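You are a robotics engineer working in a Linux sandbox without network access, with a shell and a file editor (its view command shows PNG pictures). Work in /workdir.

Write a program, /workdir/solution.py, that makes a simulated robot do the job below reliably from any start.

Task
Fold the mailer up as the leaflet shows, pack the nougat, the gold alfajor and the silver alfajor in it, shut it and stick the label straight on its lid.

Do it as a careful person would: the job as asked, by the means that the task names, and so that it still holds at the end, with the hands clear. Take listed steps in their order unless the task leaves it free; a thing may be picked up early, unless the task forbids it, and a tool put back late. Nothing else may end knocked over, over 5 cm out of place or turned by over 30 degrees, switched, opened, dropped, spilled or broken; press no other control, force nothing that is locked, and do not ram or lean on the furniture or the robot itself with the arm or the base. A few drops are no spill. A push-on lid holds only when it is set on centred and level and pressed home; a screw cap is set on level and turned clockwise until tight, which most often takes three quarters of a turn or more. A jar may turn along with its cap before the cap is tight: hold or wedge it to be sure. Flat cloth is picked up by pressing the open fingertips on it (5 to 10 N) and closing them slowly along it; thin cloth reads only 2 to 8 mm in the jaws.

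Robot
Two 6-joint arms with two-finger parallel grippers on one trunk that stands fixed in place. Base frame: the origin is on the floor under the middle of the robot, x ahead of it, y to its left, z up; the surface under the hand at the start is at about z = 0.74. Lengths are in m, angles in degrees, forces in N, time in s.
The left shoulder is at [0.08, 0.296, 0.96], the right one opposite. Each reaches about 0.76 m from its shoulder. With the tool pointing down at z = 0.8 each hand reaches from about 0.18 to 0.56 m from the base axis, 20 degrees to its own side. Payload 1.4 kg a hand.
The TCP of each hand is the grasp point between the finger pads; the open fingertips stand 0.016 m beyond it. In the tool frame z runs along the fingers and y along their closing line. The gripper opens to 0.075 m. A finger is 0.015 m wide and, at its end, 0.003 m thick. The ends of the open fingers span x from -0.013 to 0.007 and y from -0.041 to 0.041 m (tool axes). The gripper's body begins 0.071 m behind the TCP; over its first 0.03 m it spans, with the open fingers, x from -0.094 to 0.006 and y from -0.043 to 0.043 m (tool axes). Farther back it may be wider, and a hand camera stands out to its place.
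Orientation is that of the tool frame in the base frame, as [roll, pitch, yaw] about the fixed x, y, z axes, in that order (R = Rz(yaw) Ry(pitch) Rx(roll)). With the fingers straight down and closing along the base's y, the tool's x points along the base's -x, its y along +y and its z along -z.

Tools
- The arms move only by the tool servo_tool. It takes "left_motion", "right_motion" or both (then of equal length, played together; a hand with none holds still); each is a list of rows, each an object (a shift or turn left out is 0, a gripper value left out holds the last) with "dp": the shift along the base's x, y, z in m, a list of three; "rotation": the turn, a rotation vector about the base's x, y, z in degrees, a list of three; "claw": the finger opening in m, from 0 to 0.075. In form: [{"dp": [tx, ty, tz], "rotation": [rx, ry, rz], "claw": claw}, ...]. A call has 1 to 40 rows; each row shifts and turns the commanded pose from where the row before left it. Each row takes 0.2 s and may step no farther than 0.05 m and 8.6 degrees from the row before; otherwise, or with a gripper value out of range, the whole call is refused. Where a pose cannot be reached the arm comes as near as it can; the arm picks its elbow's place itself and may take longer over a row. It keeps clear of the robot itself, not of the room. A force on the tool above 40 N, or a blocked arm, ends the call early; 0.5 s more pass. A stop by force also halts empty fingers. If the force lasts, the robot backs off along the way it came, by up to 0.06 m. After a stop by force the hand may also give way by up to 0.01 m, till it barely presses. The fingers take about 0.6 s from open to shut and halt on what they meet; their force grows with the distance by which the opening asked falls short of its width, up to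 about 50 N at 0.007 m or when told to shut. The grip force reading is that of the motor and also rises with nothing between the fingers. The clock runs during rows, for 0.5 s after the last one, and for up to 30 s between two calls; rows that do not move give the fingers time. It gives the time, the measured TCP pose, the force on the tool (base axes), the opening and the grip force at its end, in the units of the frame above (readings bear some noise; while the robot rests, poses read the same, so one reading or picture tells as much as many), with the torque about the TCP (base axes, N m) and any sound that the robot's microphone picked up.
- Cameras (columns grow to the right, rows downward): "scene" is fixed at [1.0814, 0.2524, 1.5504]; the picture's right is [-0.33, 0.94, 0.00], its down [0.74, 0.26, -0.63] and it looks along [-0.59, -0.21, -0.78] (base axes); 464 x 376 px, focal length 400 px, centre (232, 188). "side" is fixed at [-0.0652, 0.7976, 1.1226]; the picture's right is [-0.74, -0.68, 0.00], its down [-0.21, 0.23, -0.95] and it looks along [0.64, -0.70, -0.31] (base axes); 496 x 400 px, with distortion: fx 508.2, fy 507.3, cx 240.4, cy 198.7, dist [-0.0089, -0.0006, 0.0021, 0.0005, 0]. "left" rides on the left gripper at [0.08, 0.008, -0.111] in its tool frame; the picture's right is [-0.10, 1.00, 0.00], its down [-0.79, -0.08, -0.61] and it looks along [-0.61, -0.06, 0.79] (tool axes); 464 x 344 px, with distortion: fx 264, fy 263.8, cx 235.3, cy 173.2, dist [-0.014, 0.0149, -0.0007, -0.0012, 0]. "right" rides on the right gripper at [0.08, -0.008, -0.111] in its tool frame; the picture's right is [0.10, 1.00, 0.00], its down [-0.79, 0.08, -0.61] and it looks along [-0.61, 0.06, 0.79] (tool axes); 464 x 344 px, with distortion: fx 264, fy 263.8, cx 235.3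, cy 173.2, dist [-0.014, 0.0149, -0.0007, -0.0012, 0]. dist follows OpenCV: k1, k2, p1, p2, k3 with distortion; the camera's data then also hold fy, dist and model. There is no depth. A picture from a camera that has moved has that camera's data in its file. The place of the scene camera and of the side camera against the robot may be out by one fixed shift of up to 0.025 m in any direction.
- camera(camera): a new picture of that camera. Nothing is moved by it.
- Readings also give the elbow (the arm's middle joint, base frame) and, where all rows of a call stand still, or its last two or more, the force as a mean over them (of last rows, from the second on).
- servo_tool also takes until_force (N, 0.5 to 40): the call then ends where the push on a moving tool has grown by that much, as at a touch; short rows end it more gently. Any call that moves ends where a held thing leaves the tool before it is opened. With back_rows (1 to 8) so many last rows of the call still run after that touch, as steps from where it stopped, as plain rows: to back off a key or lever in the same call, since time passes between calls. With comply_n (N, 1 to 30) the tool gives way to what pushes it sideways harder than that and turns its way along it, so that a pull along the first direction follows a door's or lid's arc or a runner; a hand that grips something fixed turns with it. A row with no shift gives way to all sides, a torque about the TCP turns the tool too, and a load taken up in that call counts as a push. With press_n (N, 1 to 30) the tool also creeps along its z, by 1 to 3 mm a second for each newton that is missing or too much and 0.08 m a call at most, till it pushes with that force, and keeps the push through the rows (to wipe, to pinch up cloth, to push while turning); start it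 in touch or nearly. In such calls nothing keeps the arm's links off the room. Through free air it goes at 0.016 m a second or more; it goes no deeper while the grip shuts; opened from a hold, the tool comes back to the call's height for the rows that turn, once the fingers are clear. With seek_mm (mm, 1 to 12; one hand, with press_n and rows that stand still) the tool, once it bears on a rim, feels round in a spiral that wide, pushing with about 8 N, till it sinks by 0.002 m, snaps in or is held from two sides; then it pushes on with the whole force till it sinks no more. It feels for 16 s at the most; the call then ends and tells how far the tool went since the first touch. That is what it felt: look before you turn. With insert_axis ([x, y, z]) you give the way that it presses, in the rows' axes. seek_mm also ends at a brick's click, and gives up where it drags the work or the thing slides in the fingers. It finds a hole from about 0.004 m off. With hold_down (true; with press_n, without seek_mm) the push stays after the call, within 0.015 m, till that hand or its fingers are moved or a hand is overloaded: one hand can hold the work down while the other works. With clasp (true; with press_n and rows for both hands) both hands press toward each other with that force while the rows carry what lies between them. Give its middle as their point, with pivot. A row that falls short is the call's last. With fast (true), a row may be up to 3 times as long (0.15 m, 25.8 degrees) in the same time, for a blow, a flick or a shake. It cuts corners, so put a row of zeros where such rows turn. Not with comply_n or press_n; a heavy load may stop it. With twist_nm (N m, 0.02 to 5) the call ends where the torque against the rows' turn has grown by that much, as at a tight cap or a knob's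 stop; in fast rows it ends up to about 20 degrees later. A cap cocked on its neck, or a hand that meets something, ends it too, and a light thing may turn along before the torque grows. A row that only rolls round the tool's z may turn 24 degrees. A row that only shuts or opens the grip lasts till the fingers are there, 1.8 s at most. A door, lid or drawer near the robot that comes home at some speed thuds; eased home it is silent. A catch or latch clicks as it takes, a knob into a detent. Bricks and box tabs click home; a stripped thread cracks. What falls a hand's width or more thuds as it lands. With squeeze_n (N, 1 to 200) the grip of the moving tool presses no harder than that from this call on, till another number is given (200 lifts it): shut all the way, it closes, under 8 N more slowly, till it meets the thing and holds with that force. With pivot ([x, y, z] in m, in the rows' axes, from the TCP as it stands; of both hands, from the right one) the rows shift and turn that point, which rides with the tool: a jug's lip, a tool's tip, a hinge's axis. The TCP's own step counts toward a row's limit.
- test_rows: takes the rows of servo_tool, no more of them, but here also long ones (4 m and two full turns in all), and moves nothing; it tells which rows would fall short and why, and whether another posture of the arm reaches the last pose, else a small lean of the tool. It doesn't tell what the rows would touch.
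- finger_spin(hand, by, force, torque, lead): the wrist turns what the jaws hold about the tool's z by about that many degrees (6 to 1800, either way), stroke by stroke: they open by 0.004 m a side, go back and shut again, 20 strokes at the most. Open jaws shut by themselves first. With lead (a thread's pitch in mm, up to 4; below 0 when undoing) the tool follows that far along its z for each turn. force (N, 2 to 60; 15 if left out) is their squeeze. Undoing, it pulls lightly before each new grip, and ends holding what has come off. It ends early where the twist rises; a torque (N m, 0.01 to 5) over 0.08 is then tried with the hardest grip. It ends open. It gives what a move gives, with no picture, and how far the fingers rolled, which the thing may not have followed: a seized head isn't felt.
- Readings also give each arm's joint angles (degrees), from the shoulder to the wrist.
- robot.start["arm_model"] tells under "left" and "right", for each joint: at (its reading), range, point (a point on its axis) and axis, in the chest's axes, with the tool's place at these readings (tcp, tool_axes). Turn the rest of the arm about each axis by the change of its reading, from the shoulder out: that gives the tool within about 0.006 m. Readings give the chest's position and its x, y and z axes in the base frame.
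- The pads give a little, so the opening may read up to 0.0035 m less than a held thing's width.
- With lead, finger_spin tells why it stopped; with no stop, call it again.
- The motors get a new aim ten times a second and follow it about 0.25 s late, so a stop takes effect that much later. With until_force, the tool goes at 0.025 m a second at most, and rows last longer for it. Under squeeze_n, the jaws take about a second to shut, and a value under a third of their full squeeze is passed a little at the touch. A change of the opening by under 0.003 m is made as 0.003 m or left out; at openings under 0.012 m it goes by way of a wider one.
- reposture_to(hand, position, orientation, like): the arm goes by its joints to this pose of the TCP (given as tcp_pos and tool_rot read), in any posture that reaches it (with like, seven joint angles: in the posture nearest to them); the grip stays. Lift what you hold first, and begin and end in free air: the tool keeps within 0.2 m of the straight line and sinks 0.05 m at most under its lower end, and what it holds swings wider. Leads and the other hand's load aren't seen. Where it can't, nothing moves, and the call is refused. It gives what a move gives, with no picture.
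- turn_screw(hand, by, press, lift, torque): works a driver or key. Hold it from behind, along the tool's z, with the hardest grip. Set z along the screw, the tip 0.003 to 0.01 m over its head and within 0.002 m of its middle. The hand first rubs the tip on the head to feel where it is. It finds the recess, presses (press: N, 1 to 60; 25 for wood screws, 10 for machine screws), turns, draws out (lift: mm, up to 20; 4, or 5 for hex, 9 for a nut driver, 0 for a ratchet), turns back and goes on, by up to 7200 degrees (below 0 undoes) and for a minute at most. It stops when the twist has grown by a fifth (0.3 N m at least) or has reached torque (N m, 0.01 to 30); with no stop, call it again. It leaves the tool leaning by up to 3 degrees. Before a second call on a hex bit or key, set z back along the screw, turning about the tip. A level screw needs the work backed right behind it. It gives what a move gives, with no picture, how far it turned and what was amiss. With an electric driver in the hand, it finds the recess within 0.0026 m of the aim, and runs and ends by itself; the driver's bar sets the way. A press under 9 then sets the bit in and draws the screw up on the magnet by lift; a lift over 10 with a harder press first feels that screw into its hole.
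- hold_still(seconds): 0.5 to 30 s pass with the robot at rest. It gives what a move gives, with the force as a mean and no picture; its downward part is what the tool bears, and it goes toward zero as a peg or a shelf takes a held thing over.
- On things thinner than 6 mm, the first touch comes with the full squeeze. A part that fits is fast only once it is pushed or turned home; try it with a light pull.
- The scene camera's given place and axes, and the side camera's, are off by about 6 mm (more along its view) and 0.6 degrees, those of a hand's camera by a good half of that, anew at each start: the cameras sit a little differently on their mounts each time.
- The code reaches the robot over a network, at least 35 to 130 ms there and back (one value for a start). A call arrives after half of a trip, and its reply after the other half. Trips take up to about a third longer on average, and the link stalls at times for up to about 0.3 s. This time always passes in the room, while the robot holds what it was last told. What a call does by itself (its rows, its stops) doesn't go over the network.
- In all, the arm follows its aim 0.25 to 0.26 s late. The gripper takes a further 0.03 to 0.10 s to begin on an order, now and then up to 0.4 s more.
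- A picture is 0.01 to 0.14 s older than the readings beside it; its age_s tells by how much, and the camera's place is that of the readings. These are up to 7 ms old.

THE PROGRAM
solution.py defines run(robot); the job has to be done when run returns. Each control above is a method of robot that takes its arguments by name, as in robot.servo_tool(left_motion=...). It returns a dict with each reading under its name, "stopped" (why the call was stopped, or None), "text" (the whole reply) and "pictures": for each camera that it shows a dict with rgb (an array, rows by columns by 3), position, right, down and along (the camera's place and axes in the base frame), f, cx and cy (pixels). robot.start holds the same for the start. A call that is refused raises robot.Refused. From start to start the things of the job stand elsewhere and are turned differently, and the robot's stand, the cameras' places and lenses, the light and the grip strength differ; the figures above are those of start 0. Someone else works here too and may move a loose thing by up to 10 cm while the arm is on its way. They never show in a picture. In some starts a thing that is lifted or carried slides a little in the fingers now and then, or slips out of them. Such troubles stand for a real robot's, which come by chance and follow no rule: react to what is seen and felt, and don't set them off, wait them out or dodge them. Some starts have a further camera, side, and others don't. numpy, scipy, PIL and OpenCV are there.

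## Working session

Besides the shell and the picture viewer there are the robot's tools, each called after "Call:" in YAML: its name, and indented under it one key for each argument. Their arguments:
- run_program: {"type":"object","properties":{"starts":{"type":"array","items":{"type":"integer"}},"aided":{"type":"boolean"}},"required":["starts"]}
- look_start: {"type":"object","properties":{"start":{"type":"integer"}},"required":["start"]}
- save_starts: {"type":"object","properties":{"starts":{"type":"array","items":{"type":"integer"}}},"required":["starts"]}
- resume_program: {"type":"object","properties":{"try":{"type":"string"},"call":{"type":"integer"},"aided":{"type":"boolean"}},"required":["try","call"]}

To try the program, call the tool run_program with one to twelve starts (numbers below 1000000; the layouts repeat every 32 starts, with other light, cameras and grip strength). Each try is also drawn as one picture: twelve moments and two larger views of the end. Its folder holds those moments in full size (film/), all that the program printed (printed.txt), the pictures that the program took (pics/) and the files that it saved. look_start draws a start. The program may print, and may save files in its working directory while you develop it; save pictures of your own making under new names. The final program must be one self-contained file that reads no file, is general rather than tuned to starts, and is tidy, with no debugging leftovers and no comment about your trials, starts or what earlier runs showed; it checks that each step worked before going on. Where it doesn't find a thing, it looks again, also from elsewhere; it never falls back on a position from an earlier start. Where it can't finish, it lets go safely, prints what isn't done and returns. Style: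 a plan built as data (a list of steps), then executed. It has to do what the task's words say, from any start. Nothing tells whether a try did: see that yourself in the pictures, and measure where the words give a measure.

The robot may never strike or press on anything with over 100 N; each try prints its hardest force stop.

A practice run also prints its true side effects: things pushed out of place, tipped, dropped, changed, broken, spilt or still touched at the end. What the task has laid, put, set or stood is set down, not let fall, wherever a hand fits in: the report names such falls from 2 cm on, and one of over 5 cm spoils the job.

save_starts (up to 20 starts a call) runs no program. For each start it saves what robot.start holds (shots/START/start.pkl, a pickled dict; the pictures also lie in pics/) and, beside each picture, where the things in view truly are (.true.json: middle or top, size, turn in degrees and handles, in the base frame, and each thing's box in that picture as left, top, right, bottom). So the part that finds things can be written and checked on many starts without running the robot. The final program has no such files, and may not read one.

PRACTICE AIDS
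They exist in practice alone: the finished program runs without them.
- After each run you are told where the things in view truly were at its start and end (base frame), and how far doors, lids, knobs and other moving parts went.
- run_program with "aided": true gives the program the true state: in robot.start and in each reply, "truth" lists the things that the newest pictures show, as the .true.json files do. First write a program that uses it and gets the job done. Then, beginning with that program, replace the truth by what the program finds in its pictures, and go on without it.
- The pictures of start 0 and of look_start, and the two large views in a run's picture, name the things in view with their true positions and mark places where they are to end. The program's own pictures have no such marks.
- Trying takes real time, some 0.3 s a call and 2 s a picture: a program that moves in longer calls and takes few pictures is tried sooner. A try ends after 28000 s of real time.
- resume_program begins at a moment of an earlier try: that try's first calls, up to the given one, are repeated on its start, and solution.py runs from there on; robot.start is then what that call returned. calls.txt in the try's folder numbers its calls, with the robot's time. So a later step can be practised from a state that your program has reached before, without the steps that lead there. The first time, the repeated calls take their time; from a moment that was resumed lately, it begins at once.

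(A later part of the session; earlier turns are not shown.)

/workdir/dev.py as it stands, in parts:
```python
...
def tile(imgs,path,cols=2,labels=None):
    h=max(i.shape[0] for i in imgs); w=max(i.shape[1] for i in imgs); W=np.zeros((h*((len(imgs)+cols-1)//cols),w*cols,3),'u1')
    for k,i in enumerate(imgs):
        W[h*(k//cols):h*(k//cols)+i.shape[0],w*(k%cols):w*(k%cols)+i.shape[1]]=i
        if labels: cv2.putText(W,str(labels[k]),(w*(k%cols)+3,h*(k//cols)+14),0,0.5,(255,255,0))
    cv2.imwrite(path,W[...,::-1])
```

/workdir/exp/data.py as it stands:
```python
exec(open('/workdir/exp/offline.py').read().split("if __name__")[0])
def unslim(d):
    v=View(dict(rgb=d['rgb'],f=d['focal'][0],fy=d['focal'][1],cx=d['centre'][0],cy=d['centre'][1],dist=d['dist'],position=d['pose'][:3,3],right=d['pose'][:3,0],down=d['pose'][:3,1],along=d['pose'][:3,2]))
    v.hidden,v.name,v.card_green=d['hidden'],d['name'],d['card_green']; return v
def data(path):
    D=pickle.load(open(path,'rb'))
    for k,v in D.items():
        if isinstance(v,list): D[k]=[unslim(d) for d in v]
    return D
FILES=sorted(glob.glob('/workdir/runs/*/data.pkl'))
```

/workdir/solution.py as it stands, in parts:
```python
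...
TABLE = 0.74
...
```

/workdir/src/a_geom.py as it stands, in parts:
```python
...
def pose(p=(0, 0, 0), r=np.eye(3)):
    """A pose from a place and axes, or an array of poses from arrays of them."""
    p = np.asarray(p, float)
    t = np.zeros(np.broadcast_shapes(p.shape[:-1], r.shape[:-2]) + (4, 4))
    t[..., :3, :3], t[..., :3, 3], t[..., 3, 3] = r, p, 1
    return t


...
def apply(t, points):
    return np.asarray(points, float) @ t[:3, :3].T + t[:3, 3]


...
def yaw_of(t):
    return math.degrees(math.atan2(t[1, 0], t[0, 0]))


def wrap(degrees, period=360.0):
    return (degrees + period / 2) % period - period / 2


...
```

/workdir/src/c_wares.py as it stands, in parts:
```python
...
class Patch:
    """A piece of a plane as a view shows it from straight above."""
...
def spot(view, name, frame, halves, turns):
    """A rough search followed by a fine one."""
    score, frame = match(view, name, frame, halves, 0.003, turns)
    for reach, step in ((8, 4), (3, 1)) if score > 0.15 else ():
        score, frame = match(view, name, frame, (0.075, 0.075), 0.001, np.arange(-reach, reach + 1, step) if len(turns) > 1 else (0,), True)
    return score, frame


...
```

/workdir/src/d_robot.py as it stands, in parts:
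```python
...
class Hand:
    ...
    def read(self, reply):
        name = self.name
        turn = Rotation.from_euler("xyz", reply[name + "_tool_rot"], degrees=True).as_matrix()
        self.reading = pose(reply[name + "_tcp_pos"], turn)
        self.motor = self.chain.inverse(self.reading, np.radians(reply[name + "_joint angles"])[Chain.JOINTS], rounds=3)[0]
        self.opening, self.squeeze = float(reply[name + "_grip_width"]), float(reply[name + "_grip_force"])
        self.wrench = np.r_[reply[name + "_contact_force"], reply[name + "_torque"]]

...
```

```bash
cd /workdir; cat src/e_calib.py src/f_plan.py src/g_job.py
```

```text
# ---------------------------------------------------------------- getting the bearings

def facing(heading, pitch=0.0, roll=0.0):
    """Tool axes: the camera looks toward heading; pitch swings the fingers that way, roll to its left."""
    return rot(EZ, heading) @ rot(EY, np.negative(pitch)) @ rot(EX, roll) @ DOWN


def bearing(hand, point):
    """The direction in which the hand's arm stretches to reach a point."""
    away = np.asarray(point)[:2] - hand.chain.points[0][:2]
    return math.degrees(math.atan2(away[1], away[0]))


def leaning(hand, point, heading, lean):
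    """Tool axes with the fingers swung away from the arm's own shoulder."""
    toward = bearing(hand, point)
    return rot(rot(EZ, toward) @ EY, -lean) @ facing(heading)


def looking_at(point, axes, height):
    """The tool pose at that height over a point from which the hand's camera sees the point well."""
    sight = axes @ unit((-0.42, 0, 0.9))
    eye_to_tool = -axes @ vec(0.08, 0, -0.11)
    return pose(point + sight * (height - eye_to_tool[2]) / sight[2] + eye_to_tool, axes)


def parked(hand):
    return Stop(pose((0.27, hand.side * 0.36, 0.99), facing(-hand.side * 10, 12)))


def sightings(rig, hand, blank):
    """Pictures of the flat blank from several postures of one arm."""
    views = []
    for turn, lean, ahead, across, height in ((0, 5, 0.03, 0, 0.17), (50, 15, 0.0, 0.03, 0.13), (-50, 15, 0.05, 0.03, 0.13),
                                              (0, 25, 0.03, -0.02, 0.12), (0, -8, 0.0, 0.09, 0.12)):
        point = apply(blank.frame, (ahead, hand.side * across, 0))
        for extra in range(0, 40, 5):
            target = looking_at(point, leaning(hand, point, bearing(hand, point) + turn, lean + extra), height)
            if hand.solve(target, spare=0.05)[1] < 0.001:
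                break
        rig.move({hand: Stop(target, 0.075)}, 0.25, free=True)
        views.append(rig.view(hand.name))
    hand.mount = mount_from_fingers(views, hand.nominal_mount, hand.opening)
    return views


def solve_offsets(rig, seen, blank):
    """Joint offsets of both arms, camera mounts and the blank's place, from cameras located against the blank."""
    hands = list(rig.hands.values())
    spread = np.r_[np.tile(np.r_[np.radians([1.5, 1.0, 1.0, 1.5, 1.5, 3.5]), [0.0004] * 3, [0.002] * 3], 2), 0.05, 0.05, 0.0005, 0.2]

    def placed(x):
        return nudge(blank.frame, vec(x[24], x[25], x[26], 0, 0, x[27]))

    def misses(x):
        out, moved = [], placed(x) @ inv(blank.frame)
        for view, weight in seen:
            k = hands.index(rig.hands[view.name])
            own = x[12 * k:12 * k + 12]
            camera = hands[k].chain.forward(view.motor + own[:6] - BACKLASH * view.lean) @ hands[k].mount
            out.append(weight @ gap(camera @ pose(own[6:9], rot_exp(own[9:])), moved @ view.pose))
        return np.concatenate(out + [x / spread])

    result = least_squares(misses, np.zeros(28), x_scale=spread, loss="soft_l1", f_scale=2)
    x = result.x
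    trace("calibration", np.sqrt(np.mean(result.fun ** 2)).round(2), np.degrees(x[:6]).round(1), np.degrees(x[12:18]).round(1), x[24:])  #dev
    return x, placed(x), float(np.sqrt(np.mean(result.fun ** 2)))


def calibrate(rig):
    """Finds the flat blank and uses it as the measure for both arms and all cameras. Returns the blank."""
    level = TABLE + CARD / 2
    views = [rig.view(name, picture) for name, picture in rig.robot.start["pictures"].items()]
    frame = find_blank(views, level)
    blank = Fit(views, Mailer(frame), 0.03, 5).run().mailer
    seen = []
    for hand, other in ((rig.left, rig.right), (rig.right, rig.left)):
        rig.move({other: parked(other)}, 0.25, free=True)
        for view in sightings(rig, hand, blank):
            fit = Fit([view], blank).run(40)
            trace(hand.name, fit.agreement)  #dev
            agree, expected = fit.agreement[0]
            if agree > 80 and agree > 0.7 * expected:
                floor = np.diag([0.0004] * 3 + [0.0015] * 3) ** 2
                seen.append((view, np.linalg.cholesky(np.linalg.inv(fit.covariance[-6:, -6:] + floor)).T))
    x, frame, misfit = solve_offsets(rig, seen, blank)
    for k, hand in enumerate(rig.hands.values()):
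        own = x[12 * k:12 * k + 12]
        hand.offset, hand.mount, hand.calibrated = own[:6], hand.mount @ pose(own[6:9], rot_exp(own[9:])), True
    frame[2, 3] = level
    blank = Mailer(frame)
    rig.move({hand: parked(hand) for hand in rig.hands.values()}, 0.25, free=True)
    for name in rig.fixed:
        view = rig.view(name)
        fit = Fit([view], blank).run()
        trace(name, fit.agreement)  #dev
        rig.fixed_pose[name] = (view.pose, fit.covariance[-6:, -6:] * 0.3 + np.diag([0.0002] * 6) ** 2)
    return blank


# ---------------------------------------------------------------- keeping clear

def gripper_balls():
    """Balls that fill the shut gripper: centres in the tool frame, radii, and the side of the finger (or 0)."""
    balls = []
    heights, backs, fronts, thicknesses = np.array(FINGER_SECTIONS)[::-1].T
    for z in (0.0145, 0.009, 0.002, -0.007, -0.018, -0.031, -0.046, -0.066):
        back, front, radius = (np.interp(z, heights, part) for part in (backs, fronts, thicknesses / 2))
        for x in np.linspace(back + radius, front - radius, 2 if z > -0.01 else 3 if z > -0.05 else 4):
            balls += [(x, s * radius, z, radius, s) for s in (1, -1)]
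    balls += [(x, y, -0.085, 0.016, 0) for x in (-0.083, -0.045, -0.007) for y in (-0.029, 0.029)]
    balls += [(-0.044, 0, -0.12, 0.035, 0), (-0.044, 0, -0.166, 0.04, 0), (0.015, 0, -0.128, 0.016, 0), (0.055, 0, -0.128, 0.016, 0)]
    balls += [(0.095, y, -0.119, 0.022, 0) for y in (-0.008, 0.008)]
    balls = np.array(balls)
    return balls[:, :3], balls[:, 3], balls[:, 4]


BALL_CENTRE, BALL_RADIUS, BALL_SIDE = gripper_balls()
ARM_BALLS = np.array([(0, 0, 0, 1), (0, 0, 1, 0), (0, 0.25, 0.75, 0), (0, 0.5, 0.5, 0), (0, 0.75, 0.25, 0), (0, 1, 0, 0)])
RADII = np.r_[BALL_RADIUS, 0.04, 0.045, 0.04, 0.04, 0.045, 0.055]
ON_FINGER = np.r_[BALL_SIDE != 0, np.zeros(len(ARM_BALLS), bool)]
ON_TIP = ON_FINGER & (np.resize(BALL_CENTRE[:, 2], len(RADII)) > -0.035)
ROOM = np.r_[np.clip(0.2 * (np.linalg.norm(BALL_CENTRE - EZ * TIP, axis=1) - 0.007), 0, 0.016), [0.02] * len(ARM_BALLS)]
COARSE = (RADII > 0.009) | (np.arange(len(RADII)) % 6 < 2)
TRUNK = (pose((0, 0, 0.9)), vec(0.06, 0.06, 0.5))
PEDESTAL = (pose((0, 0, 0.5)), vec(0.146, 0.45, 0.35))


def panel_boxes():
    """Boxes that fill the panels of the flat blank: name, panel number, pose and half sizes."""
    boxes = []
    for i, name in enumerate(NAMES):
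        low, high = OUTLINES[i].min(0), OUTLINES[i].max(0)
        if name.endswith("wing"):
            side = np.sign(low[1])
            low[0], high[0] = 0.168, 0.218
            boxes.append((name + " root", i, pose((0.1645, side * 0.1, 0), rot(EZ, side * 50)), vec(0.03, 0.02, CARD / 2)))
        boxes.append((name, i, pose((low + high) / 2), (high - low + EZ * CARD) / 2))
    return boxes


PANEL_BOXES = panel_boxes()


def solids_of(mailer):
    """The panels that stand off the table, as boxes by name: pose and half sizes."""
    poses = mailer.poses()
    return {name: (poses[i] @ place, halves) for name, i, place, halves in PANEL_BOXES
            if poses[i, 2, 2] < 0.999 or poses[i, 2, 3] > TABLE + 0.01}


def posed_balls(hand, tools, claw):
    """Centres of an arm's balls for an array of poses, and how far its joints go into their last degrees."""
    q, bones = hand.chain.postures(tools)
    centres = (BALL_CENTRE + np.outer(BALL_SIDE, EY) * np.asarray(claw)[..., None, None] / 2) @ np.swapaxes(tools[..., :3, :3], -1, -2) + tools[..., None, :3, 3]
    low, high = hand.limits(0.15)
    return np.concatenate([centres, ARM_BALLS @ bones], -2), np.maximum(np.maximum(low - q, q - high), 0) / 0.13


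def crowding(centres, solids, touch, extra=0.0, radii=RADII):
    """For each ball, how much of the room it should have is taken: 0 for none, 1 where it runs into something."""
    room = ROOM + extra
    taken = (room - (centres[..., 2] - radii - TABLE)) / (room + 0.008) * ~(ON_FINGER & ("table" in touch))
    if solids:
        frames, halves = (np.array(part) for part in zip(*solids.values()))
        axes = frames[:, :3, :3].transpose(1, 2, 0).reshape(3, -1).astype(np.float32)
        origins = np.einsum("bji,bj->ib", frames[:, :3, :3], frames[:, :3, 3]).astype(np.float32)
        beyond = np.abs((centres.astype(np.float32) @ axes).reshape(*centres.shape[:-1], 3, -1) - origins) - halves.T.astype(np.float32)
        distance = np.sqrt((np.maximum(beyond, 0) ** 2).sum(-2)) + np.minimum(beyond.max(-2), 0) - radii[:, None]
        allowed = ON_FINGER[:, None] & np.array([name in touch for name in solids])
        wanted = np.where(allowed, 0, np.asarray(room)[..., None] + 0.004)
        share = (wanted - distance) / (wanted + np.where(allowed, 0.006, 0.001))
        taken = np.maximum(taken, (share * ~(ON_TIP[:, None] & ("all" in touch))).max(-1))
    return np.maximum(taken, 0)


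def widened(centres, tools, claw):
    """The balls with the jaws wide open, as the robot takes them when it keeps clear of itself."""
    sides = np.r_[BALL_SIDE, np.zeros(len(ARM_BALLS))][:, None]
    return centres + sides * (tools[..., :3, 1] * (0.0375 - np.asarray(claw)[..., None] / 2))[..., None, :]


def cramping(wide):
    """The same against the robot's pedestal."""
    beyond = np.abs(wide[..., :len(BALL_SIDE), :] - PEDESTAL[0][:3, 3]) - PEDESTAL[1]
    distance = np.linalg.norm(np.maximum(beyond, 0), axis=-1) + np.minimum(beyond.max(-1), 0) - BALL_RADIUS
    return np.maximum((0.04 - distance + np.where(BALL_SIDE == 0, 0.008, 0.02)) / 0.025, 0).max(-1, keepdims=True)


def jostling(one, other, extra=0.0):
    """The same between the two arms."""
    one, other = one[..., COARSE, :], other[..., COARSE, :]
    squared = (one ** 2).sum(-1)[..., None] + (other ** 2).sum(-1)[..., None, :] - 2 * one @ np.swapaxes(other, -1, -2)
    distance = np.sqrt(np.maximum(squared, 0)) - RADII[COARSE] - RADII[COARSE, None]
    return np.maximum((0.03 + extra - distance.min(-1)) / (0.03 + extra), 0)


class Moment:
    """A moment of a planned action: its phase, the mailer's shape, and the stops of the hands that move."""

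    def __init__(self, phase, mailer, stops):
        self.phase, self.mailer, self.stops = phase, mailer, stops


def judge(script, solids, still):
    """The cost of a list of moments, and its worst tightness: beyond 1 it cannot be run. Still are hands that stay put."""
    cost, worst, placed = 0, 0, {}
    wide = {hand: posed_balls(hand, hand.tool(), 0.075)[0] for hand in still}
    for moment in script:
        around, parts = {**solids, **solids_of(moment.mailer)}, []
        for hand, stop in moment.stops.items():
            centres, strain = posed_balls(hand, stop.tool, stop.claw)
            placed[hand] = (centres, stop.touch)
            wide[hand] = widened(centres, stop.tool, stop.claw)
            parts += [strain, cramping(wide[hand])]
        parts += [crowding(centres, around, touch) for centres, touch in placed.values()]
        if len(wide) == 2:
            parts.append(jostling(*wide.values()))
        for part in parts:
            cost = cost + part.max(-1) ** 2 + 0.1 * (part ** 2).sum(-1)
            worst = np.maximum(worst, part.max(-1))
        if judge.verbose and max(p.max() for p in parts) > judge.verbose:  #dev
            trace("  key", moment.phase, [h.name for h in moment.stops], [(round(float(p.max()), 2), int(p.argmax())) for p in parts], culprits(placed, around))  #dev
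    return cost, worst


judge.verbose = False  #dev
RANDOM = np.random.default_rng(1)


def choose(rate, ranges, rounds=6, count=160):
    """The parameters within their ranges that rate best. A range is (low, high) or (low, liked, high)."""
    low, high = (np.array([r[k] for r in ranges.values()], float) for k in (0, -1))
    liked = np.array([r[1] if len(r) == 3 else np.nan for r in ranges.values()])
    trial = RANDOM.uniform(low, high, (2 * count, len(low)))
    for _ in range(rounds):
        cost, worst = rate(dict(zip(ranges, trial.T)))
        cost = cost + np.nansum(((trial - liked) / (high - low + 1e-9)) ** 2, 1)
        order = np.argsort(cost)[:count // 8]
        elite, best = trial[order], (float(cost[order[0]]), float(worst[order[0]]), dict(zip(ranges, trial[order[0]])))
        parents = elite[RANDOM.integers(len(elite), size=(3, count))]
        fresh = (parents[0] + elite[0]) / 2 + 0.6 * (parents[1] - parents[2]) + RANDOM.normal(0, 0.025, parents[0].shape) * (high - low)
        trial = np.vstack([elite[:4], np.clip(fresh, low, high)])
    return best


def route(hand, stop, other, solids):
    """Stops that take a hand to this one by its joints, round everything; None if there is no such way."""
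    begin, end = hand.joints(), hand.solve(stop.tool)[0]
    claw = max(hand.opening, stop.claw or 0)
    still = posed_balls(other, other.tool(), 0.075)[0]
    radii = RADII + 0.028 * (hand.carries is not None) * (np.arange(len(RADII)) < 4)
    shares = np.linspace(0, 1, 25)
    blend = np.array([np.interp(shares, (0, 0.33, 0.67, 1), row) for row in np.eye(4)]).T
    extra = 0.015 * np.minimum(np.minimum(shares, 1 - shares) * 5, 1)[:, None]

    def corners(p):
        bulge = np.stack(list(p.values()), -1).reshape(-1, 2, 6)
        return np.linspace(begin, end, 4) + np.pad(bulge, ((0, 0), (1, 1), (0, 0)))

    def tightness(q):
        tools = hand.chain.tools(q)
        centres, strain = posed_balls(hand, tools, claw)
        wide = widened(centres, tools, claw)
        taken = np.maximum(crowding(centres, solids, (), extra, radii).max(-1), jostling(wide, still, 2 * extra).max(-1))
        return np.maximum(taken, np.maximum(strain.max(-1), cramping(wide)[..., 0]) * 0.8)

    def rate(p):
        q = corners(p)
        taken = tightness(blend @ q)
        taken = taken - np.maximum(np.maximum(direct[0] * (1 - shares * 8), direct[-1] * (shares * 8 - 7)) - 0.3, 0)
        return (np.maximum(taken, 0) ** 3).sum(1) + 0.15 * np.linalg.norm(np.diff(q, axis=1), axis=2).sum(1), taken[:, 1:-1].max(1)

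    direct = tightness(begin + (end - begin) * shares[:, None])
    if direct.max() < 0.25:
        return [stop]
    for span in (0.3, 0.7):
        cost, worst, p = choose(rate, {k: (-span, 0, span) for k in range(12)}, 6, 48)
        if worst < 0.8:
            return [stop.but(tool=tool) for tool in hand.chain.tools(corners(p)[0, 1:3])] + [stop]
    trace("no route", hand.name, worst, direct.round(1))  #dev
    return None


# ---------------------------------------------------------------- the job's state

class Thing:
    """A loose thing that is to be packed."""

    def __init__(self, frame, halves):
        self.frame, self.halves, self.round = frame, halves, halves[0] == halves[1]

    def fits(self, opening):
        return abs(opening - 2 * self.halves[1]) < 0.007


class Job:
    """What is known of the mailer and the things round it, and the moves that every step needs."""

    def __init__(self, rig):
        self.rig, self.mailer = rig, None
        self.fixtures = {"trunk": TRUNK}
        self.things, self.kept = {}, []

    def other(self, hand):
        return self.rig.left if hand is self.rig.right else self.rig.right

    def solids(self, ignored=()):
        return {**self.fixtures, **{name: (thing.frame, thing.halves) for name, thing in self.things.items() if name not in ignored}}

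    def handy_place(self, hand):
        return apply(self.mailer.frame, (0.03, hand.side * 0.22, 0))

    def overhang(self):
        return self.edge - apply(self.mailer.frame, (-LID_HINGE, 0, 0))[0]

    def place_for_blank(self):
        return pose(EX * (self.overhang() - 0.03)) @ self.mailer.frame

    def place_for_box(self):
        return pose((0.425, 0.0, TABLE + CARD / 2), rot(EZ, -4))

    def follow(self, motion):
        """Takes the mailer to have slid over the table with a hand."""
        frame = motion @ self.mailer.frame
        self.mailer = Mailer(pose((*frame[:2, 3], TABLE + CARD / 2), rot(EZ, yaw_of(frame))), self.mailer.angles)

    def look(self, unsure=None, shift=0.006, turn=2.0, reach=16):
        """Brings the mailer's place and creases up to date; unsure gives creases and the angles that they may have."""
        views = [self.rig.view(name) for name in self.rig.fixed[:1] + list(SIDES)]
        slack = {name: 2.5 for name in NAMES[1:] if abs(self.mailer[name]) > 1}
        for name, angles in (unsure or {}).items():
            expected = self.mailer[name]
            self.mailer = min((self.mailer.folded({name: angle}) for angle in [expected, *angles]),
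                              key=lambda shape: mismatch(views, shape) + 3e-6 * abs(shape[name] - expected))
            slack[name] = 8
        fit = Fit(views, self.mailer, shift, turn, slack).run(reach)
        self.mailer = fit.mailer
        report(self, fit)  #dev
        return fit

    def travel(self, stops):
        """Takes the hands to these stops through free air, one after the other."""
        waiting = list(stops)
        for _ in range(4):
            around = {**self.solids(), **solids_of(self.mailer)}
            for hand in waiting[:]:
                way = route(hand, stops[hand], self.other(hand), around)
                if way and self.rig.move({hand: way}, 0.25, free=True, jaws=hand.carries is None):
                    waiting.remove(hand)
            if not waiting:
                return
            aside = self.other(waiting[0])
            way = aside not in self.kept and route(aside, parked(aside), waiting[0], around)
            if way:
                self.rig.move({aside: way}, 0.25, free=True, jaws=aside.carries is None)
                waiting += [aside] if aside in stops and aside not in waiting else []
        raise Unfinished("no free way for the hands")

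    def play(self, script, phases, speed, **options):
        """Runs the moments of these phases."""
        moments = [moment for moment in script if moment.phase in phases.split()]
        if phases in STEPWISE and len(moments) > 1:  #dev
            return all([self.play([moment], phases, speed, **options) for moment in moments])  #dev
        paths = {hand: [] for moment in moments for hand in moment.stops}
        for moment in moments:
            for hand, path in paths.items():
                path.append(moment.stops.get(hand, path[-1] if path else hand.held()))
        done = self.rig.move(paths, speed, **options)
        show_move(self, phases, paths)  #dev
        return done

    def plan(self, action):
        """The best way of doing an action: its tightness, its parameters and its hands."""
        plans = []
        for way in action.ways(self):
            plans.append((*choose(lambda p: judge(action.script(self, p, *way), self.solids(getattr(action, "ignores", ())), self.kept), action.ranges(self, *way)), way))
            if plans[-1][1] < 0.65:
                break
        cost, worst, p, way = min(plans, key=lambda plan: plan[0])
        show_plan(self, action, plans, cost, worst, p, way)  #dev
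        return worst, p, way

    def approach(self, action):
        """Plans an action, takes the hands to its start and looks again. Returns its script, and its way."""
        worst, p, way = self.plan(action)
        if worst > 1.3:
            raise Unfinished("the hands cannot get at it")
        starts = action.script(self, p, *way)[0].stops
        idle = [hand for hand in self.rig.hands.values() if hand not in starts and hand not in self.kept]
        self.travel({**{hand: parked(hand) for hand in idle if np.linalg.norm(gap(hand.goal, parked(hand).tool)) > 0.01}, **starts})
        action.look(self) if hasattr(action, "look") else self.look()
        return lambda: action.script(self, p, *way), way

    def perform(self, action):
        script, way = self.approach(action)
        action.run(self, script, *way)
```

```bash
cd /workdir; cat > /tmp/t.py <<'E'
import sys
exec(open('/workdir/exp/data.py').read())
cv2.setNumThreads(1)
k=int(sys.argv[1])
for f in FILES[k::2][:int(sys.argv[2])]:
    D=data(f); t=time.time(); s=f.split('_')[-1][:8]
    print(s)
    for name in LOOKS:
        T=D['truth'][name]; c=apply(D['to_mine'],T['centre']); top=0.815 if name=='label' else TABLE+2*LOOKS[name][0][2]; out=''
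        for v in D['survey']+D.get(name,[]):
            sc,fr=spot(v,name,pose((0.5,0,top)),(0.36,0.56),LOOKS[name][4]); e=np.linalg.norm((fr[:3,3]-c)[:2])*1e3
            out+=' %.2f/%s'%(sc,('%.0f'%e+(',%.0f'%wrap(yaw_of(fr)-yaw_of(D['to_mine'])-T['yaw']-90*(name=='label'),180) if 'alf' not in name else '')) if e<25 else 'X')
        print('   ',name[:6],out,flush=True)
    print('   %.0f s'%(time.time()-t))
E
./build.sh >/dev/null 2>&1; (timeout 250 python3 -u /tmp/t.py 0 2 > /tmp/o0 2>&1 & timeout 250 python3 -u /tmp/t.py 1 2 > /tmp/o1 2>&1; wait); cat /tmp/o0 /tmp/o1; cat build.sh; head -20 exp/offline.py
```

```text
start104
    nougat  0.48/1,0 0.40/X 0.36/X 0.33/X 0.38/X 0.29/X 0.57/25,0 0.37/X 0.41/X 0.75/8,0
    gold a  0.08/X 0.04/X 0.03/X 0.03/X 0.81/5 0.07/X 0.04/X 0.00/X 0.00/X 0.61/3
    silver  0.36/X 0.31/X 0.62/6 0.36/X 0.78/3 0.30/X 0.37/X 0.36/X 0.42/X 0.57/4
    label  0.60/2,1 0.48/X 0.67/7,0 0.45/X 0.51/3,0 0.55/X 0.66/4,0 0.58/X 0.43/X
   87 s
start112
    nougat  0.80/1,1 0.36/X 0.32/X 0.25/X 0.47/5,-1 0.55/8,-1 0.67/11,-2 0.32/X 0.41/X 0.76/5,1
    gold a  0.08/5 0.01/X 0.12/X 0.09/X 0.04/X 0.09/X 0.13/X 0.02/X 0.02/X 0.80/5
    silver  0.52/4 0.31/X 0.70/4 0.18/X 0.40/X 0.24/X 0.36/X 0.33/X 0.65/4 0.63/4
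    label  0.66/3,-1 0.43/X 0.65/5,-0 0.31/X 0.41/X 0.51/X 0.58/X 0.55/X 0.55/3,-0
   80 s
start107
    nougat  0.36/X 0.29/X 0.38/X 0.29/X 0.40/X 0.70/8,-3 0.38/X 0.37/X 0.45/X 0.52/8,-2
    gold a  0.60/6 0.05/X 0.68/6 0.05/X 0.83/1 0.06/X 0.03/X 0.00/X 0.00/X 0.52/2
    silver  0.67/8 0.33/X 0.63/5 0.25/X 0.71/1 0.28/X 0.33/X 0.32/X 0.36/X 0.76/3
    label  0.70/8,-1 0.38/X 0.66/5,0 0.38/X 0.49/1,0 0.57/X 0.45/X 0.57/X 0.45/X
   87 s
start114
    nougat  0.74/2,0 0.40/X 0.33/X 0.29/X 0.39/12,-1 0.31/X 0.57/X 0.34/X 0.37/X 0.79/4,-1
    gold a  0.02/X 0.13/X 0.70/6 0.02/X 0.74/11 0.01/X 0.02/X 0.00/X 0.00/X 0.79/11
    silver  0.48/1 0.34/X 0.21/X 0.21/X 0.56/10 0.29/X 0.79/10 0.29/X 0.30/X 0.66/8
    label  0.71/1,0 0.57/X 0.33/X 0.44/X 0.62/8,0 0.52/X 0.71/11,0 0.57/X 0.50/X
   82 s
#!/bin/bash
# build.sh exp/x.py : dev build
cd /workdir; cat src/*.py devhead.py "$@" > solution.py; python3 -c "import ast;ast.parse(open('solution.py').read())"
exec(open('/workdir/dev.py').read()); exec(open('/workdir/exp/steps.py').read())
def fake_job(s,x=0.39):
    st=start_of(s); T=truth_of(s)
    class R: start=st; Refused=Exception
    rig=Rig(R()); job=Job(rig); job.mailer=Mailer(true_pose(T['mailer'])); true_fixtures(job,T)
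    if x: job.mailer.frame[0,3]=x
    return job
def dry(job,first,last,STEPS=None):
    out=[]
    for k,a in enumerate((STEPS or steps_of(job))[:last]):
        if k==0: continue
        if isinstance(a,Release): job.kept.remove(job.rig.hands[a.side]); continue
        if k<first and isinstance(a,(Pry,Carry)) and not getattr(a,'keep',0):
            job.mailer=job.mailer.folded({a.panel:a.enough+4}) if isinstance(a,Pry) else a.rest(job.mailer); continue
        w=0
        for n in range(3):
            worst,p,way=job.plan(a); sc=a.script(job,p,*way); w=max(w,worst)
            for m in sc:
                if m.phase=='later': continue
                job.mailer=m.mailer
```

```bash
cd /workdir; cat > /tmp/t2.py <<'E'
exec(open('/workdir/exp/data.py').read())
ims=[];lab=[]
for f in (FILES[0],FILES[3]):
    D=data(f); print(f)
    for v in D['survey']:
        p=Patch(v,pose((0.5,0,0.757)),(0.42,0.62),0.004)
        im=(np.exp(p.colour)-8).clip(0,255)*(0.35+0.65*p.seen[...,None]); im=im[::-1,::-1].astype('u1').copy()
        for name in LOOKS:
            c=apply(D['to_mine'],D['truth'][name]['centre']); cv2.drawMarker(im,(int((0.62-c[1])/0.004),int((0.92-c[0])/0.004)),(0,255,0),0,4)
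        ims.append(im); lab.append(v.name)
tile(ims,'/tmp/m.png',5,lab)
E
python3 /tmp/t2.py
```

```text
/workdir/runs/071_start104/data.pkl
/workdir/runs/071_start114/data.pkl
```

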